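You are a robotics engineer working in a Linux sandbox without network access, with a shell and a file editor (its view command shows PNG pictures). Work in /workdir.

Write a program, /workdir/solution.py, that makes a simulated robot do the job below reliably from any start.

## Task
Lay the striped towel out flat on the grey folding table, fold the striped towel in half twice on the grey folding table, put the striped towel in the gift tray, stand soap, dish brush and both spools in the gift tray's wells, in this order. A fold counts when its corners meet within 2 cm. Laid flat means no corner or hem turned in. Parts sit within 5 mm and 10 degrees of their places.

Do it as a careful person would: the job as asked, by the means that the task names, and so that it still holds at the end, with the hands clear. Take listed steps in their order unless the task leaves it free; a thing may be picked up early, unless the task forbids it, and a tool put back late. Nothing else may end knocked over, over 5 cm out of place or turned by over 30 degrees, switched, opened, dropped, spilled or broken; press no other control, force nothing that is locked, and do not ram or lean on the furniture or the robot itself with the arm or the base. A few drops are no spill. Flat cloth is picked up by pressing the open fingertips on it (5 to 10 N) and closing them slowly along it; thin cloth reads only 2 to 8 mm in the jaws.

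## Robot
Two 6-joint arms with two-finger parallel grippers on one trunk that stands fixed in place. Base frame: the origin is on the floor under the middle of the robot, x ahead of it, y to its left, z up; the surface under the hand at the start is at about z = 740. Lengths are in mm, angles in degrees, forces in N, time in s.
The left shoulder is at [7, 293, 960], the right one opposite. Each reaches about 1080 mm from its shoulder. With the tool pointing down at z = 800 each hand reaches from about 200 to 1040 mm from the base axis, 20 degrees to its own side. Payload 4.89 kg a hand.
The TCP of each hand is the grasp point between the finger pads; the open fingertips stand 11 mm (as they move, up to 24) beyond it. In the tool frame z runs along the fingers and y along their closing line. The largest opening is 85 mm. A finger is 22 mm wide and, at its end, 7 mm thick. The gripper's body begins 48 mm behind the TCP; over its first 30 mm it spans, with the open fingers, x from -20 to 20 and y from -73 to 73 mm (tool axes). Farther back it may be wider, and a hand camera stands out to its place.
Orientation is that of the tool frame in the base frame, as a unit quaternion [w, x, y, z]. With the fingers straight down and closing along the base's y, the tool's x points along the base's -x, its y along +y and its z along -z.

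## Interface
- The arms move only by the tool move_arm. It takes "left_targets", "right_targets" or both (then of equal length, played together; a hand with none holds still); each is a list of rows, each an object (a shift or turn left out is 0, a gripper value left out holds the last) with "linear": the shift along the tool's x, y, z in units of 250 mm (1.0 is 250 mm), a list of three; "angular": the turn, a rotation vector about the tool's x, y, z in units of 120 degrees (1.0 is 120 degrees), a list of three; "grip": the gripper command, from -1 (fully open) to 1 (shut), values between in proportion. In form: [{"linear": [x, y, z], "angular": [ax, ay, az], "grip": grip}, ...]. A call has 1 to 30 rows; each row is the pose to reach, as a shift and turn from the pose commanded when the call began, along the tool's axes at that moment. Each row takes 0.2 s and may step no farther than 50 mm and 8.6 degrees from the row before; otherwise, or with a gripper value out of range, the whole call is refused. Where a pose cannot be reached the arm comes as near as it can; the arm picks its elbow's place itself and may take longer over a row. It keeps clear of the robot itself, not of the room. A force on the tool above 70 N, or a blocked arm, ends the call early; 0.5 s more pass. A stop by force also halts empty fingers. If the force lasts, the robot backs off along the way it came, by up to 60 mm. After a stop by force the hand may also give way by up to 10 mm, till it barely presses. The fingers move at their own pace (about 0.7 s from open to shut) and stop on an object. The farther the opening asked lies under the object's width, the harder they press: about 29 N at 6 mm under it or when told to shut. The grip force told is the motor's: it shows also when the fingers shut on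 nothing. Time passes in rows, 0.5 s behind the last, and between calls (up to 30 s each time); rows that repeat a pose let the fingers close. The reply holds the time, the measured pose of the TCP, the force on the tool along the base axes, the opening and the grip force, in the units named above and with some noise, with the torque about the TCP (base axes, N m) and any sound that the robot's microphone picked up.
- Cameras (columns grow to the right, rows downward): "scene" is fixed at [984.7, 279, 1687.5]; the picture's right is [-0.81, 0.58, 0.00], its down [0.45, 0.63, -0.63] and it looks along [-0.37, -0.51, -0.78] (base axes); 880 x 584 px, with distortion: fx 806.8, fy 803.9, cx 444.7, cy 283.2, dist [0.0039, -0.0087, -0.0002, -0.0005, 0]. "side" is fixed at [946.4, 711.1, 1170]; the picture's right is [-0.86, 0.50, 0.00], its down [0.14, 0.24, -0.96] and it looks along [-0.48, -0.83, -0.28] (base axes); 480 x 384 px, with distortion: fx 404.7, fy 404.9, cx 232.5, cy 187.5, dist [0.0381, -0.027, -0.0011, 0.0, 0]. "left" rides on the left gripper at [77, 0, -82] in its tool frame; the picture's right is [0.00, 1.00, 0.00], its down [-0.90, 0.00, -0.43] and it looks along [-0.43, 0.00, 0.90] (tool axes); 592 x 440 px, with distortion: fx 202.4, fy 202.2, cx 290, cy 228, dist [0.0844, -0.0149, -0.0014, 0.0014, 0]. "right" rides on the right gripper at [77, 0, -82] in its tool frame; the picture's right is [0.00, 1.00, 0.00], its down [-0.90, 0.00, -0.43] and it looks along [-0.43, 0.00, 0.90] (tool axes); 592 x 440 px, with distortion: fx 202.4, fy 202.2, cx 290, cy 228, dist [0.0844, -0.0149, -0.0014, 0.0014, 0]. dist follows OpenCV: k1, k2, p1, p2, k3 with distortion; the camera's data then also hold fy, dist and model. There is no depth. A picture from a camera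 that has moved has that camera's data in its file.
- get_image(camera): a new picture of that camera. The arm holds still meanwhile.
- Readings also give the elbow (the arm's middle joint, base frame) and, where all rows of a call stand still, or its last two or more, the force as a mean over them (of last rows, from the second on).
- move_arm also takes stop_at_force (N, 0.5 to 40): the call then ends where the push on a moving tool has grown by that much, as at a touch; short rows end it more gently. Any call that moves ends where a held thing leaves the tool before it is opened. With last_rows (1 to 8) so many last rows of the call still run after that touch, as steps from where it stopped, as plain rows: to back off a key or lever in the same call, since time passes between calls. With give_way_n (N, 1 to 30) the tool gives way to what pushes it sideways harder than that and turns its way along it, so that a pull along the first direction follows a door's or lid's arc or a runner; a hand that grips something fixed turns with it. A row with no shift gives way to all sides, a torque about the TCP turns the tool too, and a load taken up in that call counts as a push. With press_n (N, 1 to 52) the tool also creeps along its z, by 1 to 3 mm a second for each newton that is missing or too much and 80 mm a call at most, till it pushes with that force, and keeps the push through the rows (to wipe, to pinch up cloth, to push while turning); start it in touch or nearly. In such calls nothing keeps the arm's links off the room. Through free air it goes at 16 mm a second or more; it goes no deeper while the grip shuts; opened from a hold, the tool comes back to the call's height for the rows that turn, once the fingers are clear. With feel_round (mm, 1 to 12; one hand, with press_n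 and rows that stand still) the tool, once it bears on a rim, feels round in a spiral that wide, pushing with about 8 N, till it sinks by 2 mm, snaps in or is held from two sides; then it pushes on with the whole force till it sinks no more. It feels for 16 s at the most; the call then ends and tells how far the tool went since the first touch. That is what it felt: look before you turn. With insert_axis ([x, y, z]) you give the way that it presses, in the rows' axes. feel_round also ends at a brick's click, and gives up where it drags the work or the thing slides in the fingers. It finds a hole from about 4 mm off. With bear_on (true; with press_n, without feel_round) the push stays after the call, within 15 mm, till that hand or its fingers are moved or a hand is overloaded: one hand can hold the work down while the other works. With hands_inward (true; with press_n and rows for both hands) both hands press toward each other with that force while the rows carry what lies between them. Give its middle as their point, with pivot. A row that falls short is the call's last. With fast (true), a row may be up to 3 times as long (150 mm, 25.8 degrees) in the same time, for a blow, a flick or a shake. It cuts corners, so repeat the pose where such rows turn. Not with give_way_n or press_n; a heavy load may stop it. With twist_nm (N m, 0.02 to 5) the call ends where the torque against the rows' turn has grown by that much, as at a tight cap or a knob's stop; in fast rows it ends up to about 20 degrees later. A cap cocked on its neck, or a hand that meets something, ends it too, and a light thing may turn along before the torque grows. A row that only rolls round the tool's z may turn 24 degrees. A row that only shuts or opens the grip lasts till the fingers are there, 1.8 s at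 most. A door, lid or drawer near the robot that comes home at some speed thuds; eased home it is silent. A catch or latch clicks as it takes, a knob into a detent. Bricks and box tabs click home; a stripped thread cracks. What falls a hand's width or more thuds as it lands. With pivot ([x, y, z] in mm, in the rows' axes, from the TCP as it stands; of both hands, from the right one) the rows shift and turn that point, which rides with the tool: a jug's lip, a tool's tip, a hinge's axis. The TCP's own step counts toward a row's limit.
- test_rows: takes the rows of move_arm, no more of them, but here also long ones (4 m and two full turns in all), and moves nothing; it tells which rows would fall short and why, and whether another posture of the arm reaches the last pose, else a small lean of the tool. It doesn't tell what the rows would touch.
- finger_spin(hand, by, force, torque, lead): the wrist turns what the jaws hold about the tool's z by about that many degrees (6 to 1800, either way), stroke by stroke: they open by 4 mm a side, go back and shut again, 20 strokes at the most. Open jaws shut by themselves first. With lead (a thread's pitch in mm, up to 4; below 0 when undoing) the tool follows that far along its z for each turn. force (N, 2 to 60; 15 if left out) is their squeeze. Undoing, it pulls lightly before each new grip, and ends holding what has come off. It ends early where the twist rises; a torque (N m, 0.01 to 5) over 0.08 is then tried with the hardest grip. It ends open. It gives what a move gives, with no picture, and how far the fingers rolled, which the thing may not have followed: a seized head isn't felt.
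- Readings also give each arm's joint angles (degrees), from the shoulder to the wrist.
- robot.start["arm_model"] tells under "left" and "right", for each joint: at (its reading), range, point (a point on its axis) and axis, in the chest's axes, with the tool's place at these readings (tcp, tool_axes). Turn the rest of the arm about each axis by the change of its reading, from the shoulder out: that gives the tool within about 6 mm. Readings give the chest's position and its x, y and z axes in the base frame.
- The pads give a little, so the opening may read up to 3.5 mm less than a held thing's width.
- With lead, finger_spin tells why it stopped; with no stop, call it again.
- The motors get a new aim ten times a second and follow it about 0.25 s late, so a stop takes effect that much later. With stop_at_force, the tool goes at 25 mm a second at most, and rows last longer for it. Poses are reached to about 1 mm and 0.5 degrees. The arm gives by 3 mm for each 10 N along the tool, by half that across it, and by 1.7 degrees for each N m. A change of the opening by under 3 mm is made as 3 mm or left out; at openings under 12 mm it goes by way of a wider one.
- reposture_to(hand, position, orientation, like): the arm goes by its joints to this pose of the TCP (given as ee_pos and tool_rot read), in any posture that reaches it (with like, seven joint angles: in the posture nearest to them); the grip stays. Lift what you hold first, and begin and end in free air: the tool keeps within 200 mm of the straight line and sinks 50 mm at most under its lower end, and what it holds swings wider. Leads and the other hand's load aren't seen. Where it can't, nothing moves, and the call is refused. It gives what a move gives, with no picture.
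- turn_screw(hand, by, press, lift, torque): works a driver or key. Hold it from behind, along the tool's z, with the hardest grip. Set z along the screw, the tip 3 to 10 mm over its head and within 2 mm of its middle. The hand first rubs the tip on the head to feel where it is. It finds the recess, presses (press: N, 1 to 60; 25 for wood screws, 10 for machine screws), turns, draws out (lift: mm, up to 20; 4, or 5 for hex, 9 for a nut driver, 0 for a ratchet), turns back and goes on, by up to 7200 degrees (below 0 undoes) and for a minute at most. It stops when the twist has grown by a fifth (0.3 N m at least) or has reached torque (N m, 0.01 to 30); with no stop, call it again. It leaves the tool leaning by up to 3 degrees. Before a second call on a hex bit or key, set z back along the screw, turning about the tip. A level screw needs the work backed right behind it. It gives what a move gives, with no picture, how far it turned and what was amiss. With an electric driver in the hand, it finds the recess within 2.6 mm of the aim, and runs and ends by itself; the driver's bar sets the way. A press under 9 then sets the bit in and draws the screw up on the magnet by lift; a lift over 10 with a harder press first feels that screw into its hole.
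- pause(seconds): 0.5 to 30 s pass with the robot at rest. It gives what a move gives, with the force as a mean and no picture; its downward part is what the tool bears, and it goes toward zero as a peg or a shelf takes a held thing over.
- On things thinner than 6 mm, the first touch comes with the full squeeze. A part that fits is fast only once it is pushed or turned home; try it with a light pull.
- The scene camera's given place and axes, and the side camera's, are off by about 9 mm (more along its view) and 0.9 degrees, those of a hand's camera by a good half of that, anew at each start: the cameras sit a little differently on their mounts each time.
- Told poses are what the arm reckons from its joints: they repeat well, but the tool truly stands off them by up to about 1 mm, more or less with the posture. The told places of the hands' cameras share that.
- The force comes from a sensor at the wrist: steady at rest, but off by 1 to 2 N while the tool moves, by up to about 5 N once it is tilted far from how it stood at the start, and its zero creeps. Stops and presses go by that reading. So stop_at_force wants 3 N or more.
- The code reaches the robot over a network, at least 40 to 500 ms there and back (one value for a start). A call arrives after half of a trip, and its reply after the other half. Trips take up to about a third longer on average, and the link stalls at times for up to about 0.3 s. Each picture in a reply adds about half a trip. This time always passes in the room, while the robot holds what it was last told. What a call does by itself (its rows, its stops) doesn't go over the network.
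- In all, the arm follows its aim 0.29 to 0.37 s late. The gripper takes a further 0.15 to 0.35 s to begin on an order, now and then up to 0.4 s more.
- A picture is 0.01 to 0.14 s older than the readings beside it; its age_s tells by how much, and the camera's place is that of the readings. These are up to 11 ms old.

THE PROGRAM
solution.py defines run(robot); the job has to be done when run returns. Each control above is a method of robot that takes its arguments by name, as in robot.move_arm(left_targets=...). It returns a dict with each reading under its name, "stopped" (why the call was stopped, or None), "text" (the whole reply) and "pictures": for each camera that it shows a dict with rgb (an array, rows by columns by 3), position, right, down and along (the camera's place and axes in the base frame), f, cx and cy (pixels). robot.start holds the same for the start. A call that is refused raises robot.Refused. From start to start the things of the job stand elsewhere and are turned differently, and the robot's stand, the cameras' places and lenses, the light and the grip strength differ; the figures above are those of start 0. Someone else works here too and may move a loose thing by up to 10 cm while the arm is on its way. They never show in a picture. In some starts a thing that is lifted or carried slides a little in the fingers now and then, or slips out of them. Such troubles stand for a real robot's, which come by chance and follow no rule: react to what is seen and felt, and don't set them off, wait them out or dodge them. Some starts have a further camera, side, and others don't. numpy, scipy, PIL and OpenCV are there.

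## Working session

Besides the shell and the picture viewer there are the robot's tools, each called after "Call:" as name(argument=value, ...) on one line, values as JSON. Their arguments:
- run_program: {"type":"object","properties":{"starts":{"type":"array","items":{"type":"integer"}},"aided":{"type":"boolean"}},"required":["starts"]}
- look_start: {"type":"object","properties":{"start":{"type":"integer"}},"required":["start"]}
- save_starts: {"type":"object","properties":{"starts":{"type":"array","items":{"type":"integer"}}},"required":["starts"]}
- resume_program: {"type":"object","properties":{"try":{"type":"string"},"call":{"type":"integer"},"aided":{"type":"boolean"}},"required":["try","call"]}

Start 0 reads:
clock: 0.0
left_ee_pos: [646.1, 29.8, 1014.2]
left_tool_rot: [0.0, 0.0, 1.0, 0.0]
left_force: [0.0, 0.0, 0.0]
left_wrist_torque: [0.0, 0.0, 0.0]
left_gripper_width: 85.2
left_gripper_force: 0.1
left_joint angles: [22.7, 29.1, 0.0, 72.0, 101.1, 90.0, 22.7]
left_elbow: [248.1, 333.8, 1331.1]
right_ee_pos: [462.4, -491.8, 1037.0]
right_tool_rot: [0.0, 0.0, 1.0, 0.0]
right_force: [0.0, 0.0, 0.0]
right_wrist_torque: [0.0, 0.0, 0.0]
right_gripper_width: 85.2
right_gripper_force: 0.1
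right_joint angles: [-29.3, -12.8, 0.0, 116.9, 104.1, 90.0, -29.3]
right_elbow: [-19.1, -368.0, 1373.9]
chest position: [0.0, -0.0, 959.9]
chest axes: [[1.0, 0.0004, 0.0], [-0.0004, 1.0, 0.0], [0.0, 0.0, 1.0]]
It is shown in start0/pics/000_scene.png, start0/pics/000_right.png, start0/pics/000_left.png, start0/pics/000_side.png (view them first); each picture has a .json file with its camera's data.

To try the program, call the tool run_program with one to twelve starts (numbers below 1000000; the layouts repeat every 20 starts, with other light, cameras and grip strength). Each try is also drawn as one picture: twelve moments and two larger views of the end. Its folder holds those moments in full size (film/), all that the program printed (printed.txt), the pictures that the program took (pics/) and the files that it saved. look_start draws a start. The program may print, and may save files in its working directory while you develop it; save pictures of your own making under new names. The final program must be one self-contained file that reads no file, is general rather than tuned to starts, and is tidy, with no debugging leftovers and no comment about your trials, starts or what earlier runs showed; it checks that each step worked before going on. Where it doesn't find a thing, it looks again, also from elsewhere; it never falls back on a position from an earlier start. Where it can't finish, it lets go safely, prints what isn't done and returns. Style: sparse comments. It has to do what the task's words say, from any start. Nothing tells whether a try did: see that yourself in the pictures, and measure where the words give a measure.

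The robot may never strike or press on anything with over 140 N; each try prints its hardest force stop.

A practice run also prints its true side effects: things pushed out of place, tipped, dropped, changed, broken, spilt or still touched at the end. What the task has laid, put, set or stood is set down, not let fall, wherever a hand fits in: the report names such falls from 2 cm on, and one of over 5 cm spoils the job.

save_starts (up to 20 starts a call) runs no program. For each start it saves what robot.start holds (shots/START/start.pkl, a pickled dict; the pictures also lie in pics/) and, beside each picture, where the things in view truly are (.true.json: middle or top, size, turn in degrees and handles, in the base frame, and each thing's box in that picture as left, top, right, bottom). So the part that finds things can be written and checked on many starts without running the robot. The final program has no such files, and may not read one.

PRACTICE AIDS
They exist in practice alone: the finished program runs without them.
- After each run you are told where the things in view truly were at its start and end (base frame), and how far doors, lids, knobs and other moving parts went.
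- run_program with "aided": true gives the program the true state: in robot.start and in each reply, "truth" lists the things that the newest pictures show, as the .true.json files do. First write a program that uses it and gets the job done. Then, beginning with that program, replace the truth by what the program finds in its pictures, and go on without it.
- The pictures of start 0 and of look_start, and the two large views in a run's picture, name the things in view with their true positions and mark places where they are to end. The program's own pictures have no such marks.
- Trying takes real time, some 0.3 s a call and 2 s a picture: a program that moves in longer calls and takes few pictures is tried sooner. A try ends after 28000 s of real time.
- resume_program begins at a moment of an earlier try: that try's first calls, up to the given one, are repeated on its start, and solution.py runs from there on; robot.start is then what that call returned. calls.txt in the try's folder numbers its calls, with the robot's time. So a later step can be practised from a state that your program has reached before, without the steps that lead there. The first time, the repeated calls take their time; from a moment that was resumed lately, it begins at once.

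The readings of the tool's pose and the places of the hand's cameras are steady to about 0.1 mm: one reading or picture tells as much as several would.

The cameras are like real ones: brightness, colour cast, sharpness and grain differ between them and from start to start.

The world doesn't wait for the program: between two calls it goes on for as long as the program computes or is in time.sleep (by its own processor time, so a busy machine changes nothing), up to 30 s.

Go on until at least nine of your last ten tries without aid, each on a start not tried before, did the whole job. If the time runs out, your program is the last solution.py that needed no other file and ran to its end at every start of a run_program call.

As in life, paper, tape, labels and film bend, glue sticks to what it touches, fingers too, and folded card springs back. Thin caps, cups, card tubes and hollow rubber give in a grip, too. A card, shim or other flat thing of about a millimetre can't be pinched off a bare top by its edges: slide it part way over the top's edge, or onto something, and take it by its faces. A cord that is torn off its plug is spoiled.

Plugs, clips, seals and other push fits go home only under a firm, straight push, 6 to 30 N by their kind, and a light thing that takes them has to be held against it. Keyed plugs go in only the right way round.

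```bash
cd /workdir; ls -laR . | head -50; cat start0/pics/*.json; nproc; free -g; python3 -V; pip list 2>/dev/null
```

```text
.:
total 16
drwxr-xr-x  4 agent agent 4096 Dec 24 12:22 .
drwxr-xr-x 22 root  root  4096 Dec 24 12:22 ..
drwxr-xr-x  2 agent agent 4096 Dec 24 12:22 pics
drwxr-xr-x  3 agent agent 4096 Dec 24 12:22 start0

./pics:
total 8
drwxr-xr-x 2 agent agent 4096 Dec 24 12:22 .
drwxr-xr-x 4 agent agent 4096 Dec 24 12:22 ..

./start0:
total 12
drwxr-xr-x 3 agent agent 4096 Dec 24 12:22 .
drwxr-xr-x 4 agent agent 4096 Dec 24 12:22 ..
drwxr-xr-x 2 agent agent 4096 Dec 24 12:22 pics

./start0/pics:
total 1604
drwxr-xr-x 2 agent agent   4096 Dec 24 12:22 .
drwxr-xr-x 3 agent agent   4096 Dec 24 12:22 ..
-rw-r--r-- 1 agent agent    266 Jan  1  1970 000_left.json
-rw-r--r-- 1 agent agent 293659 Jan  1  1970 000_left.png
-rw-r--r-- 1 agent agent    272 Jan  1  1970 000_right.json
-rw-r--r-- 1 agent agent 310564 Jan  1  1970 000_right.png
-rw-r--r-- 1 agent agent    273 Jan  1  1970 000_scene.json
-rw-r--r-- 1 agent agent 754895 Jan  1  1970 000_scene.png
-rw-r--r-- 1 agent agent    271 Jan  1  1970 000_side.json
-rw-r--r-- 1 agent agent 251585 Jan  1  1970 000_side.png
{"position": [568.3, 30.0, 1095.3], "right": [-0.0012, 1.0, -0.0], "down": [0.9023, 0.0011, 0.431], "along": [0.431, 0.0005, -0.9023], "f": 202.4, "cx": 290.0, "cy": 228.0, "fy": 202.2, "dist": [0.0844, -0.0149, -0.0014, 0.0014, 0], "model": "radial", "age_s": 0.03}{"position": [386.0, -491.9, 1118.4], "right": [-0.0015, 1.0, 0.0003], "down": [0.9025, 0.0012, 0.4307], "along": [0.4307, 0.001, -0.9025], "f": 202.4, "cx": 290.0, "cy": 228.0, "fy": 202.2, "dist": [0.0844, -0.0149, -0.0014, 0.0014, 0], "model": "radial", "age_s": 0.023}{"position": [984.7, 279.0, 1687.5], "right": [-0.8117, 0.584, 0.0],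 "down": [0.4538, 0.6307, -0.6295], "along": [-0.3677, -0.511, -0.777], "f": 806.8, "cx": 444.7, "cy": 283.2, "fy": 803.9, "dist": [0.0039, -0.0087, -0.0002, -0.0005, 0], "model": "radial", "age_s": 0.109}{"position": [946.4, 711.1, 1170.0], "right": [-0.8648, 0.5022, 0.0], "down": [0.1419, 0.2443, -0.9593], "along": [-0.4817, -0.8295, -0.2825], "f": 404.7, "cx": 232.5, "cy": 187.5, "fy": 404.9, "dist": [0.0381, -0.027, -0.0011, 0.0, 0], "model": "radial", "age_s": 0.104}2
               total        used        free      shared  buff/cache   available
Mem:               3           0           3           0           0           3
Swap:              0           0           0
Python 3.13.15
```

View /workdir/start0/pics/000_scene.png

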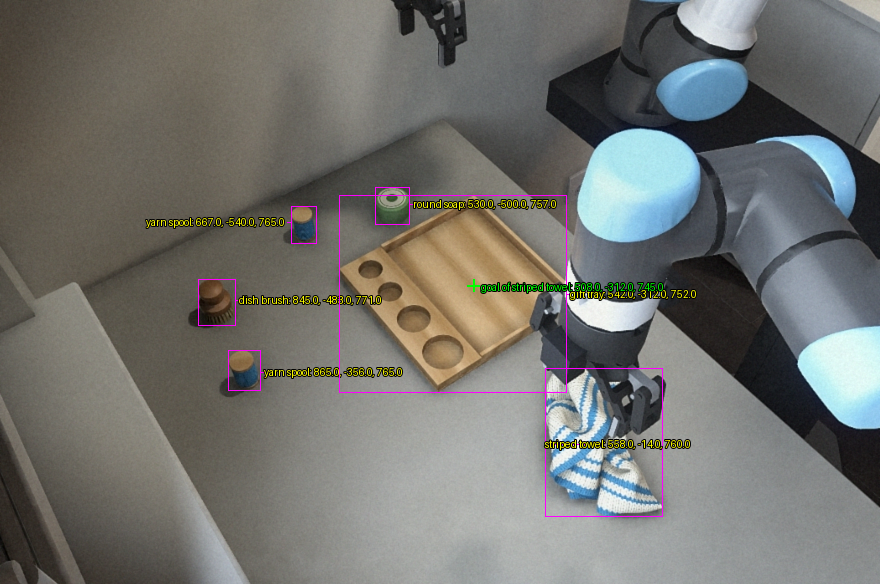

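View /workdir/start0/pics/000_right.png

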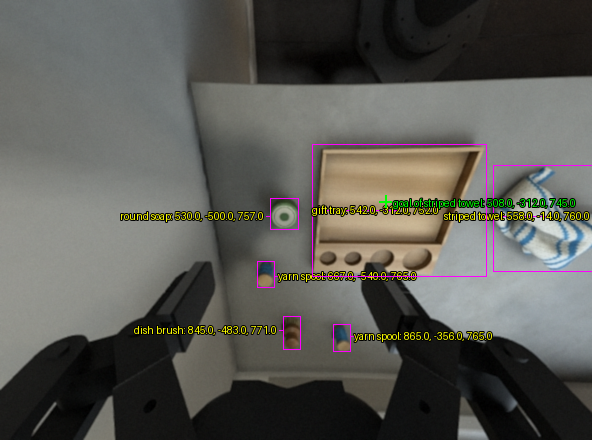

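View /workdir/start0/pics/000_left.png

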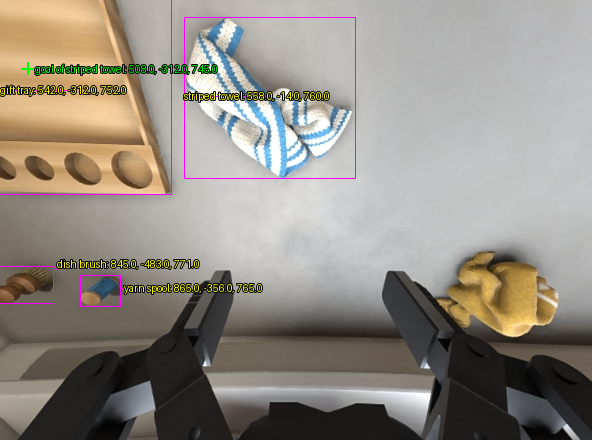

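View /workdir/start0/pics/000_side.png

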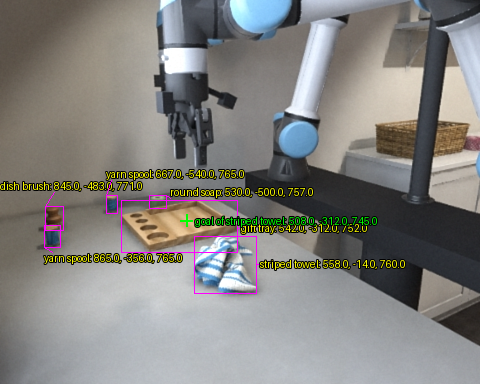

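Call:
save_starts(starts=[0,1,2,3,4,5,6,7,8,9,10,11,12,13,14,15,16,17,18,19])

```text
shots/0: start.pkl, pics/000_scene.true.json, pics/000_right.true.json, pics/000_left.true.json, pics/000_side.true.json
shots/1: start.pkl, pics/000_scene.true.json, pics/000_right.true.json, pics/000_left.true.json, pics/000_side.true.json
shots/2: start.pkl, pics/000_scene.true.json, pics/000_right.true.json, pics/000_left.true.json, pics/000_side.true.json
shots/3: start.pkl, pics/000_scene.true.json, pics/000_right.true.json, pics/000_left.true.json, pics/000_side.true.json
shots/4: start.pkl, pics/000_scene.true.json, pics/000_right.true.json, pics/000_left.true.json, pics/000_side.true.json
shots/5: start.pkl, pics/000_scene.true.json, pics/000_right.true.json, pics/000_left.true.json, pics/000_side.true.json
shots/6: start.pkl, pics/000_scene.true.json, pics/000_right.true.json, pics/000_left.true.json, pics/000_side.true.json
shots/7: start.pkl, pics/000_scene.true.json, pics/000_right.true.json, pics/000_left.true.json, pics/000_side.true.json
shots/8: start.pkl, pics/000_scene.true.json, pics/000_right.true.json, pics/000_left.true.json, pics/000_side.true.json
shots/9: start.pkl, pics/000_scene.true.json, pics/000_right.true.json, pics/000_left.true.json, pics/000_side.true.json
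shots/10: start.pkl, pics/000_scene.true.json, pics/000_right.true.json, pics/000_left.true.json, pics/000_side.true.json
shots/11: start.pkl, pics/000_scene.true.json, pics/000_right.true.json, pics/000_left.true.json, pics/000_side.true.json
shots/12: start.pkl, pics/000_scene.true.json, pics/000_right.true.json, pics/000_left.true.json, pics/000_side.true.json
shots/13: start.pkl, pics/000_scene.true.json, pics/000_right.true.json, pics/000_left.true.json, pics/000_side.true.json
shots/14: start.pkl, pics/000_scene.true.json, pics/000_right.true.json, pics/000_left.true.json, pics/000_side.true.json
shots/15: start.pkl, pics/000_scene.true.json, pics/000_right.true.json, pics/000_left.true.json, pics/000_side.true.json
shots/16: start.pkl, pics/000_scene.true.json, pics/000_right.true.json, pics/000_left.true.json, pics/000_side.true.json
shots/17: start.pkl, pics/000_scene.true.json, pics/000_right.true.json, pics/000_left.true.json, pics/000_side.true.json
shots/18: start.pkl, pics/000_scene.true.json, pics/000_right.true.json, pics/000_left.true.json, pics/000_side.true.json
shots/19: start.pkl, pics/000_scene.true.json, pics/000_right.true.json, pics/000_left.true.json, pics/000_side.true.json
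```

```bash
cd /workdir; mkdir -p dev view; cat > dev/mont.py <<'E'
import sys, cv2, numpy as np
def mont(files, out, cols=4, w=None, labels=None):
    ims=[cv2.imread(f) if isinstance(f,str) else f for f in files]
    if w is None: w=ims[0].shape[1]
    ims=[cv2.resize(i,(w,int(i.shape[0]*w/i.shape[1])),interpolation=cv2.INTER_AREA) for i in ims]
    h=max(i.shape[0] for i in ims)
    rows=(len(ims)+cols-1)//cols
    M=np.zeros((rows*h,cols*w,3),np.uint8)
    for k,i in enumerate(ims):
        i=i.copy()
        lab=labels[k] if labels else (files[k].split('/')[-1][:-4] if isinstance(files[k],str) else str(k))
        cv2.putText(i,lab,(4,16),0,0.5,(0,0,255),1,cv2.LINE_AA)
        M[k//cols*h:k//cols*h+i.shape[0],k%cols*w:(k%cols+1)*w]=i
    cv2.imwrite(out,M)
if __name__=='__main__':
    mont(sys.argv[4:],sys.argv[1],int(sys.argv[2]),int(sys.argv[3]))
E
python3 - <<'E'
import sys; sys.path.insert(0,'dev')
from mont import mont
mont([f'shots/{i}/pics/000_scene.png' for i in range(20)],'view/sc.png',4,480,[str(i) for i in range(20)])
mont([f'shots/{i}/pics/000_left.png' for i in range(20)],'view/l.png',5,390,[str(i) for i in range(20)])
mont([f'shots/{i}/pics/000_right.png' for i in range(20)],'view/r.png',5,390,[str(i) for i in range(20)])
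import json,pickle
for i in range(20):
    T={}
    for c in ['scene','left','right','side']:
        try: t=json.load(open(f'shots/{i}/pics/000_{c}.true.json'))
        except: continue
        t=t if isinstance(t,list) else t.get('things',t)
        for o in t:
            o={k:v for k,v in o.items() if 'box' not in k}
            T[json.dumps(o)]=1
    d=pickle.load(open(f'shots/{i}/start.pkl','rb'))
    print(i,d['left_ee_pos'],d['right_ee_pos'],d['pictures']['scene']['position'],list(d['pictures']))
    if i<3:
        for k in T: print('   ',k)
E
```

```text
0 [646.1, 29.8, 1014.2] [462.4, -491.8, 1037.0] [ 984.7  279.  1687.5] ['scene', 'right', 'left', 'side']
    {"name": "striped towel", "centre": [558.0, -14.0, 760.0], "corners": [[452.0, -63.0, 741.0], [518.0, -115.0, 761.0], [636.0, 9.0, 778.0], [548.0, 107.0, 753.0]], "top_z": 803.0, "own_corners": [[542.0, 93.0, 741.0], [626.0, -5.0, 741.0], [462.0, -39.0, 741.0], [627.0, 32.0, 744.0]], "lies_open": 0.19}
    {"name": "grey folding table", "top": [688.0, 53.0, 740.0], "size": [1370.0, 700.0], "yaw": -90.0}
    {"name": "gift tray", "top": [508.0, -312.0, 745.0], "size": [234.0, 168.0], "yaw": -90.0}
    {"name": "round soap", "centre": [530.0, -500.0, 757.0], "size": [53.0, 53.0, 34.0], "yaw": -119.0, "tilt": 0, "foot_top_z": [740.0, 774.0]}
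    {"name": "dish brush", "centre": [845.0, -483.0, 771.0], "size": [44.0, 44.0, 63.0], "yaw": 74.0, "tilt": 0, "foot_top_z": [740.0, 803.0]}
    {"name": "yarn spool", "centre": [667.0, -540.0, 765.0], "size": [32.0, 32.0, 50.0], "yaw": -45.0, "tilt": 0, "foot_top_z": [740.0, 790.0]}
    {"name": "yarn spool", "centre": [865.0, -356.0, 765.0], "size": [32.0, 32.0, 50.0], "yaw": -21.0, "tilt": 0, "foot_top_z": [740.0, 790.0]}
    {"name": "gift tray", "centre": [542.0, -312.0, 752.0], "size": [250.0, 252.0, 24.0], "yaw": -90.0, "tilt": 0, "foot_top_z": [740.0, 764.0]}
1 [646.0, 26.7, 1006.1] [446.9, -337.8, 979.8] [1040.3  535.6 1414.1] ['scene', 'right', 'left', 'side']
    {"name": "striped towel", "centre": [583.0, 37.0, 765.0], "corners": [[491.0, -15.0, 760.0], [588.0, -75.0, 764.0], [664.0, 56.0, 741.0], [544.0, 165.0, 741.0]], "top_z": 824.0, "own_corners": [[544.0, 165.0, 741.0], [637.0, 73.0, 741.0], [491.0, -15.0, 760.0], [664.0, 56.0, 741.0]], "lies_open": 0.21}
    {"name": "grey folding table", "top": [738.0, 103.0, 740.0], "size": [1370.0, 700.0], "yaw": -90.0}
    {"name": "gift tray", "top": [558.0, -262.0, 745.0], "size": [234.0, 168.0], "yaw": -90.0}
    {"name": "round soap", "centre": [782.0, -384.0, 757.0], "size": [53.0, 53.0, 34.0], "yaw": -3.0, "tilt": 0, "foot_top_z": [740.0, 774.0]}
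    {"name": "dish brush", "centre": [697.0, -489.0, 771.0], "size": [44.0, 44.0, 63.0], "yaw": 167.0, "tilt": 0, "foot_top_z": [740.0, 803.0]}
    {"name": "yarn spool", "centre": [510.0, -518.0, 765.0], "size": [32.0, 32.0, 50.0], "yaw": 41.0, "tilt": 0, "foot_top_z": [740.0, 790.0]}
    {"name": "yarn spool", "centre": [568.0, -479.0, 765.0], "size": [32.0, 32.0, 50.0], "yaw": 11.0, "tilt": 0, "foot_top_z": [740.0, 790.0]}
    {"name": "gift tray", "centre": [592.0, -262.0, 752.0], "size": [250.0, 252.0, 24.0], "yaw": -90.0, "tilt": 0, "foot_top_z": [740.0, 764.0]}
2 [560.9, 10.3, 1040.6] [446.2, -411.3, 1020.8] [ 274.7  617.  1422.3] ['scene', 'right', 'left', 'side']
    {"name": "striped towel", "centre": [537.0, 15.0, 762.0], "corners": [[460.0, 127.0, 741.0], [496.0, -84.0, 747.0], [631.0, -24.0, 751.0], [626.0, 54.0, 742.0]], "top_z": 809.0, "own_corners": [[460.0, 127.0, 741.0], [566.0, 61.0, 741.0], [478.0, -38.0, 756.0], [626.0, 54.0, 742.0]], "lies_open": 0.22}
    {"name": "grey folding table", "top": [688.0, 53.0, 740.0], "size": [1370.0, 700.0], "yaw": -90.0}
    {"name": "gift tray", "top": [508.0, -312.0, 745.0], "size": [234.0, 168.0], "yaw": -90.0}
    {"name": "round soap", "centre": [749.0, -568.0, 757.0], "size": [53.0, 53.0, 34.0], "yaw": 105.0, "tilt": 0, "foot_top_z": [740.0, 774.0]}
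    {"name": "dish brush", "centre": [601.0, -586.0, 771.0], "size": [44.0, 44.0, 63.0], "yaw": -84.0, "tilt": 0, "foot_top_z": [740.0, 803.0]}
    {"name": "yarn spool", "centre": [527.0, -500.0, 765.0], "size": [32.0, 32.0, 50.0], "yaw": -33.0, "tilt": 0, "foot_top_z": [740.0, 790.0]}
    {"name": "yarn spool", "centre": [894.0, -323.0, 765.0], "size": [32.0, 32.0, 50.0], "yaw": -30.0, "tilt": 0, "foot_top_z": [740.0, 790.0]}
    {"name": "gift tray", "centre": [542.0, -312.0, 752.0], "size": [250.0, 252.0, 24.0], "yaw": -90.0, "tilt": 0, "foot_top_z": [740.0, 764.0]}
3 [659.6, 95.9, 981.7] [407.6, -384.3, 1071.6] [1075.2  468.4 1592. ] ['scene', 'right', 'left', 'side']
4 [560.0, 21.1, 1078.9] [455.4, -400.9, 1030.5] [ 844.   544.1 1516. ] ['scene', 'right', 'left', 'side']
5 [579.5, 128.0, 1042.4] [468.9, -370.2, 1064.8] [ 998.8  675.5 1874.2] ['scene', 'right', 'left', 'side']
6 [559.0, 33.6, 1036.5] [396.1, -397.5, 1052.0] [ 939.4  463.4 1533. ] ['scene', 'right', 'left', 'side']
7 [473.6, -27.4, 1004.9] [396.0, -396.8, 1048.1] [ 747.6  631.8 1423. ] ['scene', 'right', 'left', 'side']
8 [560.3, 25.5, 1048.0] [598.3, -404.7, 1008.4] [ 969.1 -406.6 1668.2] ['scene', 'right', 'left', 'side']
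9 [556.5, 62.2, 1031.7] [540.5, -412.4, 1078.5] [1027.9  337.5 1662. ] ['scene', 'right', 'left', 'side']
10 [642.5, 75.2, 1013.8] [616.0, -407.4, 1005.1] [ 861.1 1018.  1602.4] ['scene', 'right', 'left', 'side']
11 [560.4, -0.6, 1014.2] [462.6, -436.2, 1008.7] [ 835.5  487.5 1589.6] ['scene', 'right', 'left', 'side']
12 [472.3, -46.0, 1000.1] [360.3, -429.3, 1052.3] [ 759.6  421.7 1706.1] ['scene', 'right', 'left', 'side']
13 [646.5, 20.5, 984.5] [525.1, -441.6, 1075.8] [ 889.9  597.7 1402. ] ['scene', 'right', 'left', 'side']
14 [549.2, 111.1, 989.4] [442.0, -344.6, 994.0] [ 956.2  534.9 1550.6] ['scene', 'right', 'left', 'side']
15 [550.9, 104.4, 1036.9] [479.8, -441.0, 1009.2] [ 878.9  635.8 1417.2] ['scene', 'right', 'left', 'side']
16 [556.3, 70.8, 1030.2] [439.0, -348.3, 1065.5] [-125.8 -300.4 1710.6] ['scene', 'right', 'left', 'side']
17 [549.2, 110.6, 1047.9] [567.6, -416.5, 1052.8] [ 910.3  486.  1550.2] ['scene', 'right', 'left', 'side']
18 [560.3, -19.2, 1042.8] [530.0, -431.0, 988.8] [ 944.5  473.3 1969.8] ['scene', 'right', 'left', 'side']
19 [560.8, -0.1, 1036.9] [449.8, -466.3, 1042.4] [ 972.2  276.7 1604.8] ['scene', 'right', 'left', 'side']
```

View /workdir/view/sc.png

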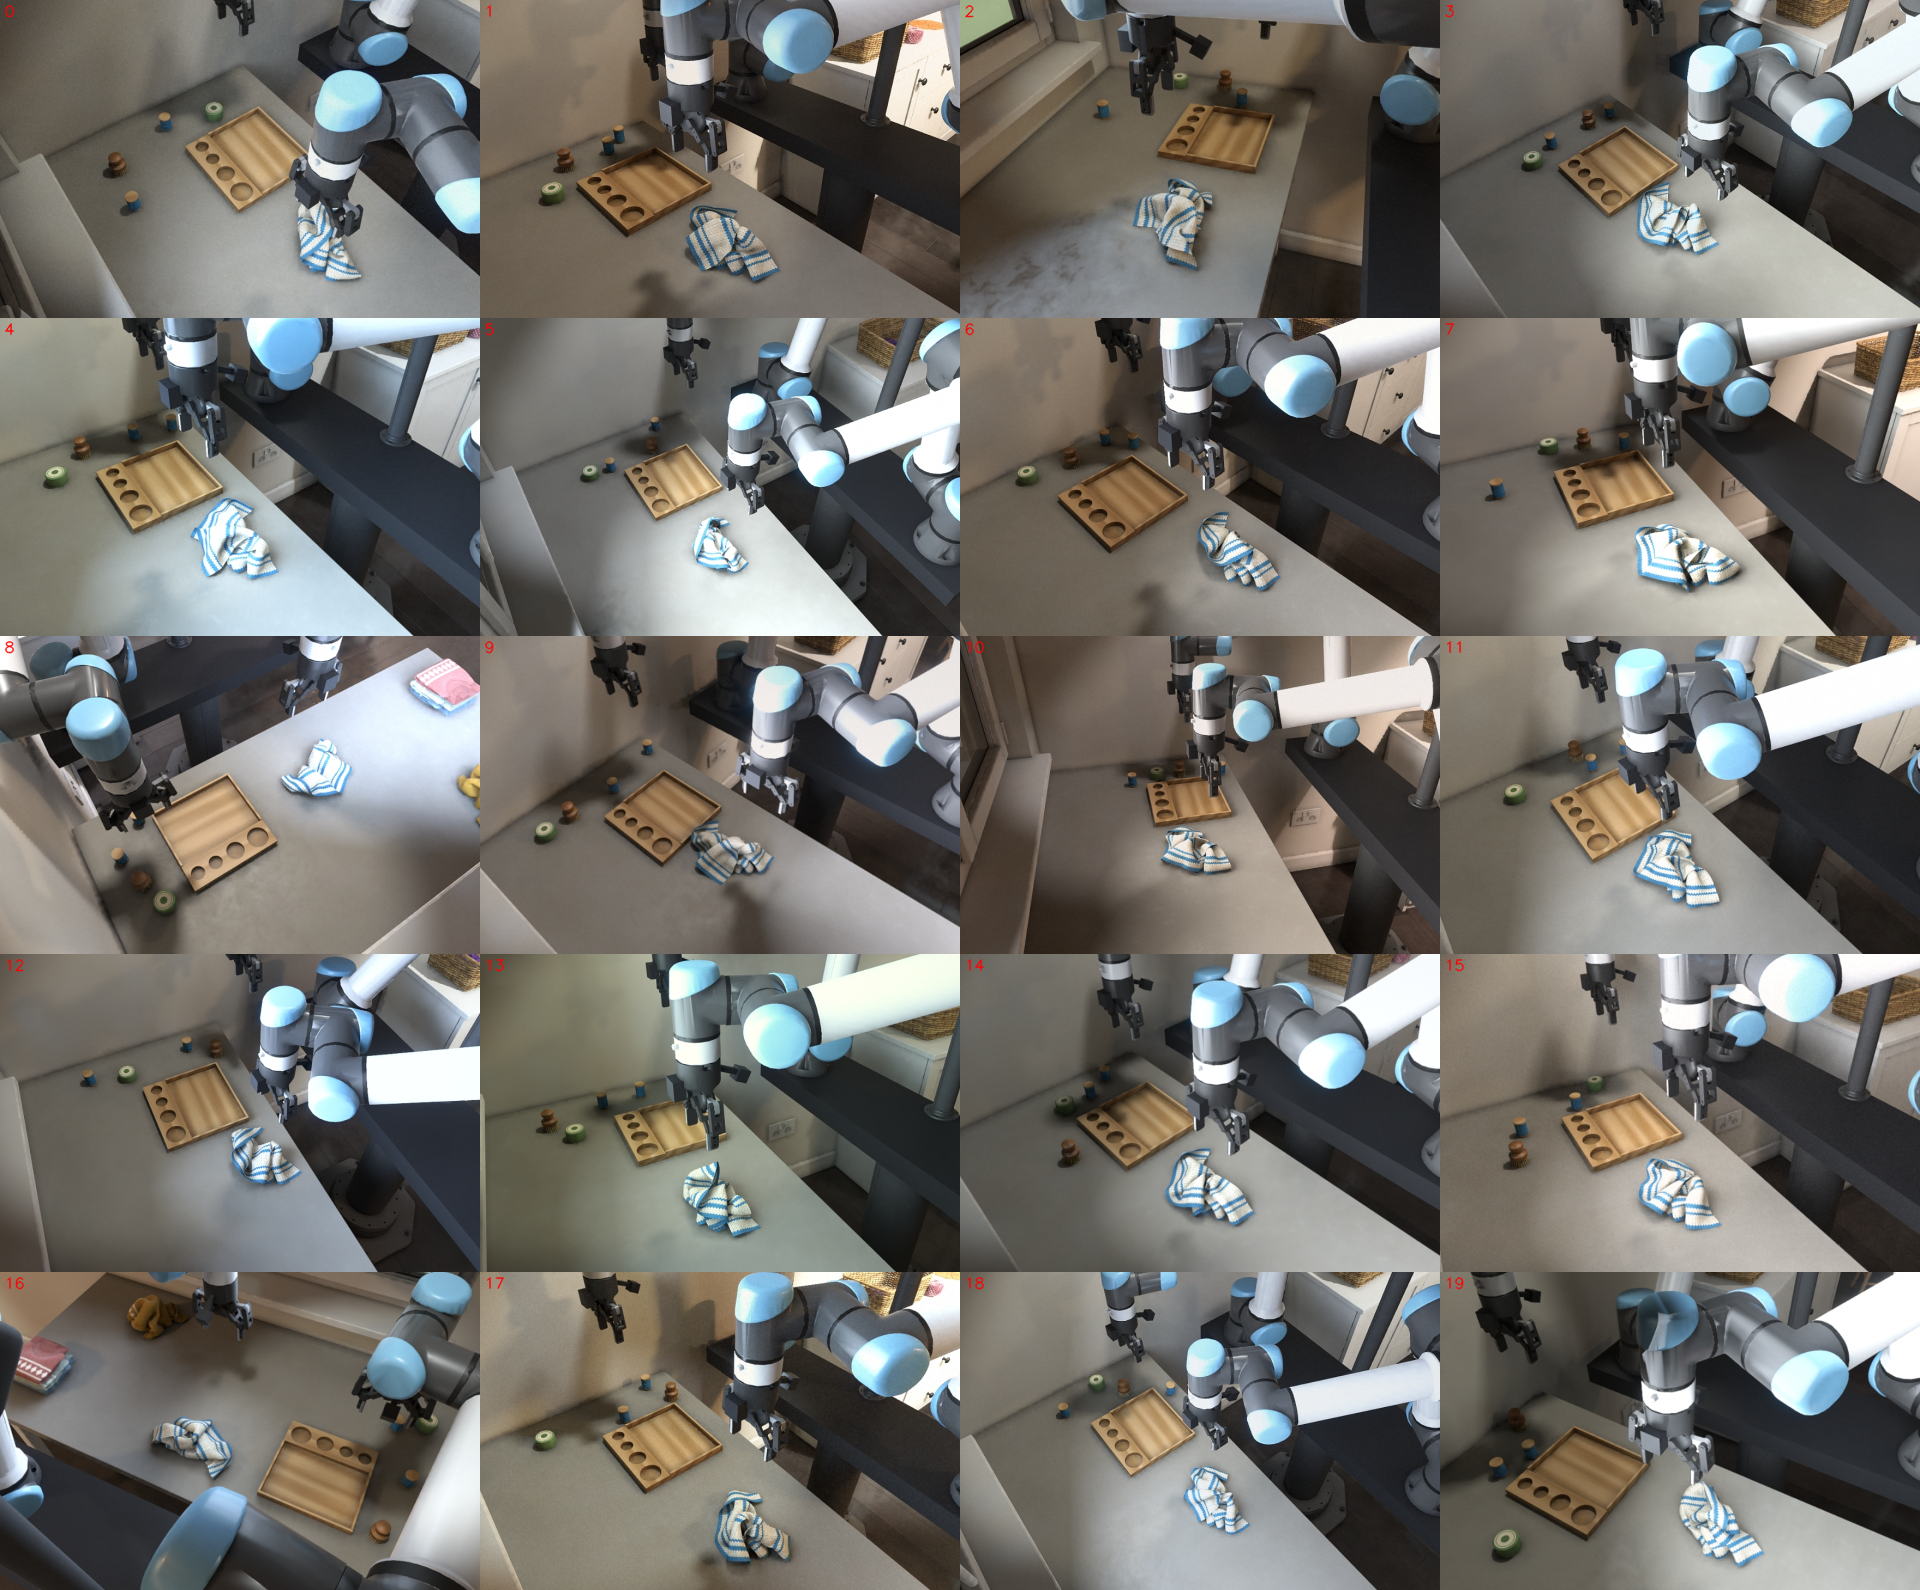

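View /workdir/view/l.png

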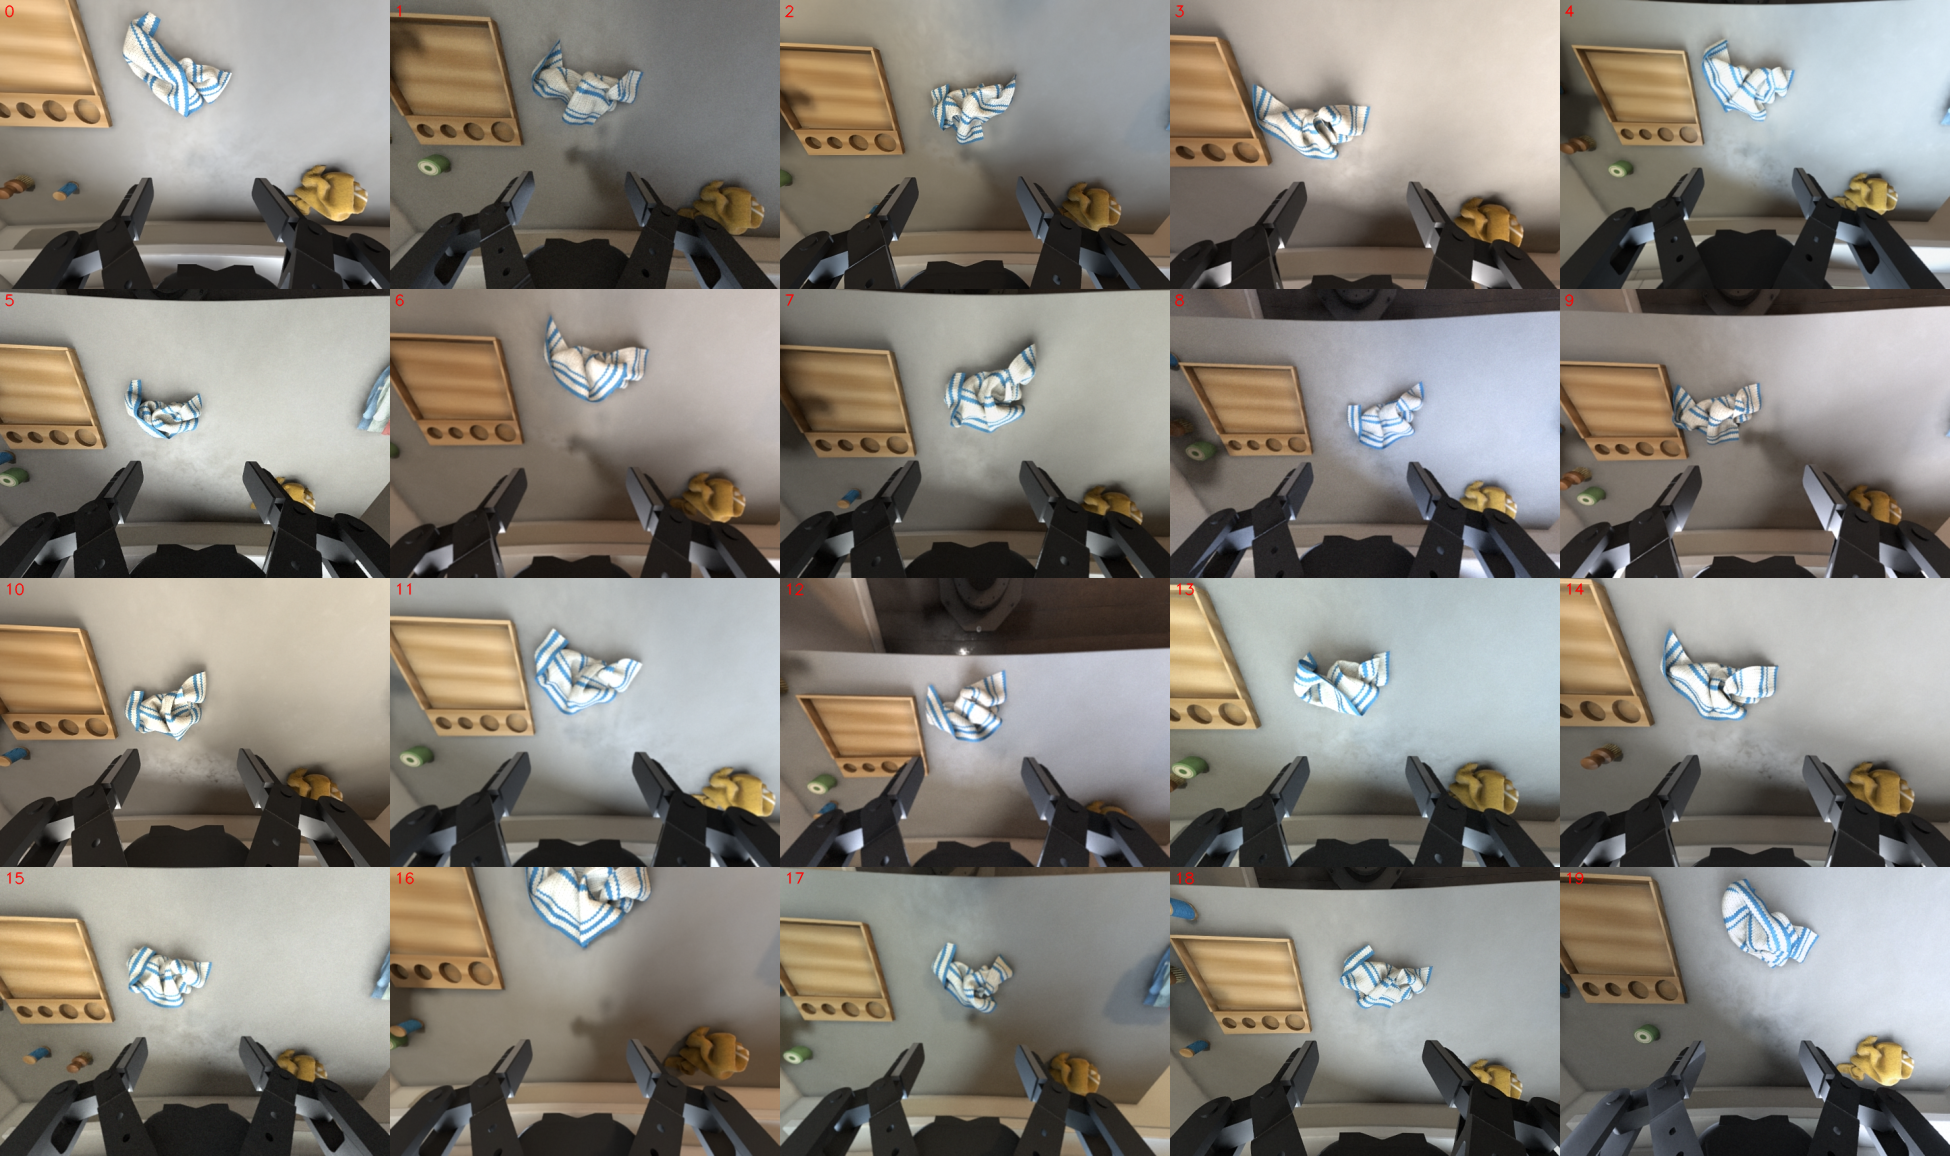

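View /workdir/view/r.png

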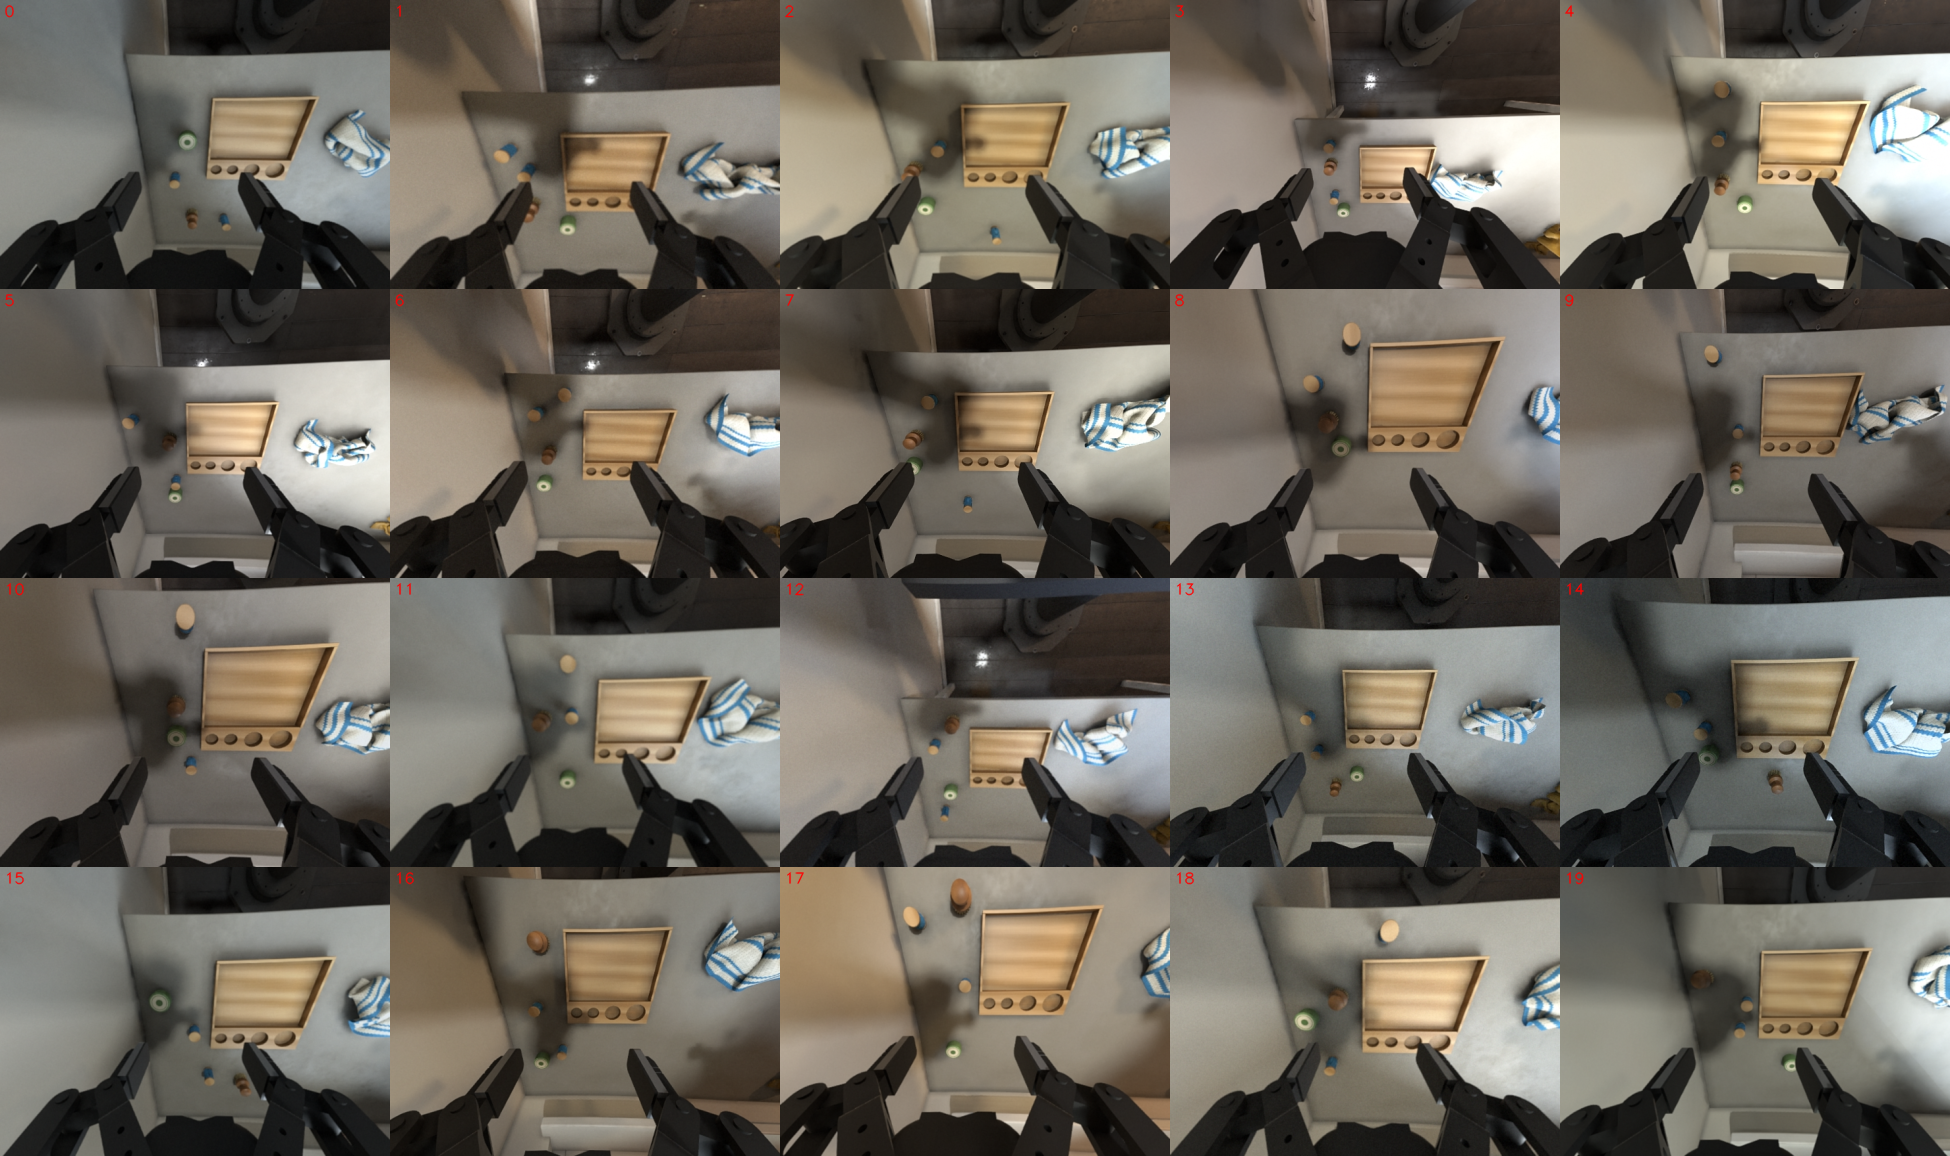

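```bash
cd /workdir; python3 - <<'E'
import json,pickle
for i in range(20):
    T={}
    for c in ['scene','left','right','side']:
        t=json.load(open(f'shots/{i}/pics/000_{c}.true.json'))
        for o in t['things']:
            o={k:v for k,v in o.items() if 'box' not in k}
            T[json.dumps(o)]=o
    s=f'{i}: '
    for o in T.values():
        p=[int(v) for v in o.get('centre',o.get('top'))]
        if o['name']=='striped towel': s+=f"tow{p[:2]} top{o['top_z']:.0f} open{o['lies_open']} "
        elif 'table' in o['name']: s+=f"table{p}{[int(v) for v in o['size']]}{o['yaw']:.0f} "
        elif 'tray' in o['name']:
            if 'centre' in o: s+=f"tray{p[:2]}{[int(v) for v in o['size']]}{o['yaw']:.0f} "
        else: s+=f"{o['name'][-5:]}{p[:2]}{int(o['size'][0])}x{int(o['size'][2])} "
    print(s)
E
```

```text
0: tow[558, -14] top803 open0.19 table[688, 53, 740][1370, 700]-90  soap[530, -500]53x34 brush[845, -483]44x63 spool[667, -540]32x50 spool[865, -356]32x50 tray[542, -312][250, 252, 24]-90 
1: tow[583, 37] top824 open0.21 table[738, 103, 740][1370, 700]-90  soap[782, -384]53x34 brush[697, -489]44x63 spool[510, -518]32x50 spool[568, -479]32x50 tray[592, -262][250, 252, 24]-90 
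2: tow[537, 15] top809 open0.22 table[688, 53, 740][1370, 700]-90  soap[749, -568]53x34 brush[601, -586]44x63 spool[527, -500]32x50 spool[894, -323]32x50 tray[542, -312][250, 252, 24]-90 
3: tow[665, 2] top820 open0.25 table[788, 103, 740][1370, 700]-90  soap[809, -458]53x34 brush[586, -489]44x63 spool[507, -483]32x50 spool[728, -487]32x50 tray[642, -262][250, 252, 24]-90 
4: tow[488, 21] top803 open0.27 table[688, 103, 740][1370, 700]-90  soap[761, -429]53x34 brush[665, -501]44x63 spool[390, -474]32x50 spool[509, -494]32x50 tray[542, -262][250, 252, 24]-90 
5: tow[613, 53] top815 open0.19 table[738, 103, 740][1370, 700]-90  soap[822, -435]53x34 brush[583, -441]44x63 spool[517, -545]32x50 spool[750, -428]32x50 tray[592, -262][250, 252, 24]-90 
6: tow[473, 77] top818 open0.21 table[688, 103, 740][1370, 700]-90  soap[685, -524]53x34 brush[557, -495]44x63 spool[425, -516]32x50 spool[372, -435]32x50 tray[542, -262][250, 252, 24]-90 
7: tow[447, 17] top803 open0.24 table[638, 53, 740][1370, 700]-90  soap[598, -587]53x34 brush[496, -564]44x63 spool[387, -500]32x50 spool[768, -408]32x50 tray[492, -312][250, 252, 24]-90 
8: tow[596, 103] top804 open0.25 table[738, 103, 740][1370, 700]-90  soap[700, -461]53x34 brush[625, -488]44x63 spool[537, -507]32x50 spool[459, -421]32x50 tray[592, -262][250, 252, 24]-90 
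9: tow[579, -21] top812 open0.23 table[738, 103, 740][1370, 700]-90  soap[860, -472]53x34 brush[774, -472]44x63 spool[621, -457]32x50 spool[425, -507]32x50 tray[592, -262][250, 252, 24]-90 
10: tow[679, 23] top813 open0.24 table[788, 103, 740][1370, 700]-90  soap[721, -455]53x34 brush[634, -451]44x63 spool[475, -424]32x50 spool[817, -415]32x50 tray[642, -262][250, 252, 24]-90 
11: tow[518, 6] top812 open0.25 table[688, 103, 740][1370, 700]-90  soap[736, -474]53x34 brush[518, -532]44x63 spool[383, -456]32x50 spool[502, -453]32x50 tray[542, -262][250, 252, 24]-90 
12: tow[501, -56] top797 open0.22 table[738, 53, 740][1370, 700]-90  soap[745, -512]53x34 brush[447, -489]44x63 spool[525, -550]32x50 spool[859, -541]32x50 tray[592, -312][250, 252, 24]-90 
13: tow[611, -18] top826 open0.18 table[738, 3, 740][1370, 700]-90  soap[837, -449]53x34 brush[895, -533]44x63 spool[729, -585]32x50 spool[602, -597]32x50 tray[592, -362][250, 252, 24]-90 
14: tow[521, 50] top806 open0.24 table[638, 103, 740][1370, 700]-90  soap[610, -466]53x34 brush[699, -270]44x63 spool[524, -466]32x50 spool[444, -507]32x50 tray[492, -262][250, 252, 24]-90 
15: tow[533, 42] top805 open0.22 table[688, 103, 740][1370, 700]-90  soap[512, -527]53x34 brush[812, -272]44x63 spool[606, -437]32x50 spool[778, -389]32x50 tray[542, -262][250, 252, 24]-90 
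16: tow[380, 97] top805 open0.24 table[588, 103, 740][1370, 700]-90  soap[725, -488]53x34 brush[344, -446]44x63 spool[679, -410]32x50 spool[515, -479]32x50 tray[442, -262][250, 252, 24]-90 
17: tow[540, 113] top816 open0.22 table[688, 103, 740][1370, 700]-90  soap[803, -474]53x34 brush[398, -433]44x63 spool[434, -534]32x50 spool[574, -428]32x50 tray[542, -262][250, 252, 24]-90 
18: tow[563, 39] top811 open0.23 table[738, 53, 740][1370, 700]-90  soap[610, -582]53x34 brush[551, -494]44x63 spool[421, -390]32x50 spool[762, -531]32x50 tray[592, -312][250, 252, 24]-90 
19: tow[452, 37] top826 open0.19 table[638, 53, 740][1370, 700]-90  soap[720, -322]53x34 brush[431, -585]44x63 spool[496, -473]32x50 spool[581, -494]32x50 tray[492, -312][250, 252, 24]-90 
```

```bash
cd /workdir; python3 - <<'E'
import sys; sys.path.insert(0,'dev')
from mont import mont
import json,cv2,numpy as np
ims=[]
for i in [1,2,3,4,6,7,9,11,13,14,15,19]:
    t=json.load(open(f'shots/{i}/pics/000_scene.true.json'))
    im=cv2.imread(f'shots/{i}/pics/000_scene.png')
    o=t['things'][0]
    b=o['box']; cx,cy=(b[0]+b[2])//2,(b[1]+b[3])//2
    c=json.load(open(f'shots/{i}/pics/000_scene.json'))
    crop=cv2.getRectSubPix(im,(220,220),(cx,cy)); crop=cv2.resize(crop,(484,484),interpolation=cv2.INTER_CUBIC)
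    for k,p in enumerate(o['own_corners']):
        d=np.array(p)-c['position']; z=d@c['along']
        u=c['cx']+c['f']*(d@c['right'])/z; v=c['cy']+c['fy']*(d@c['down'])/z
        q=(int((u-cx+110)*2.2),int((v-cy+110)*2.2))
        cv2.circle(crop,q,6,(0,0,255),1); cv2.putText(crop,str(k),(q[0]+6,q[1]),0,0.6,(0,0,255),2)
    ims.append(crop)
mont(ims,'view/a.png',4)
E
```

```text
(no output)
```

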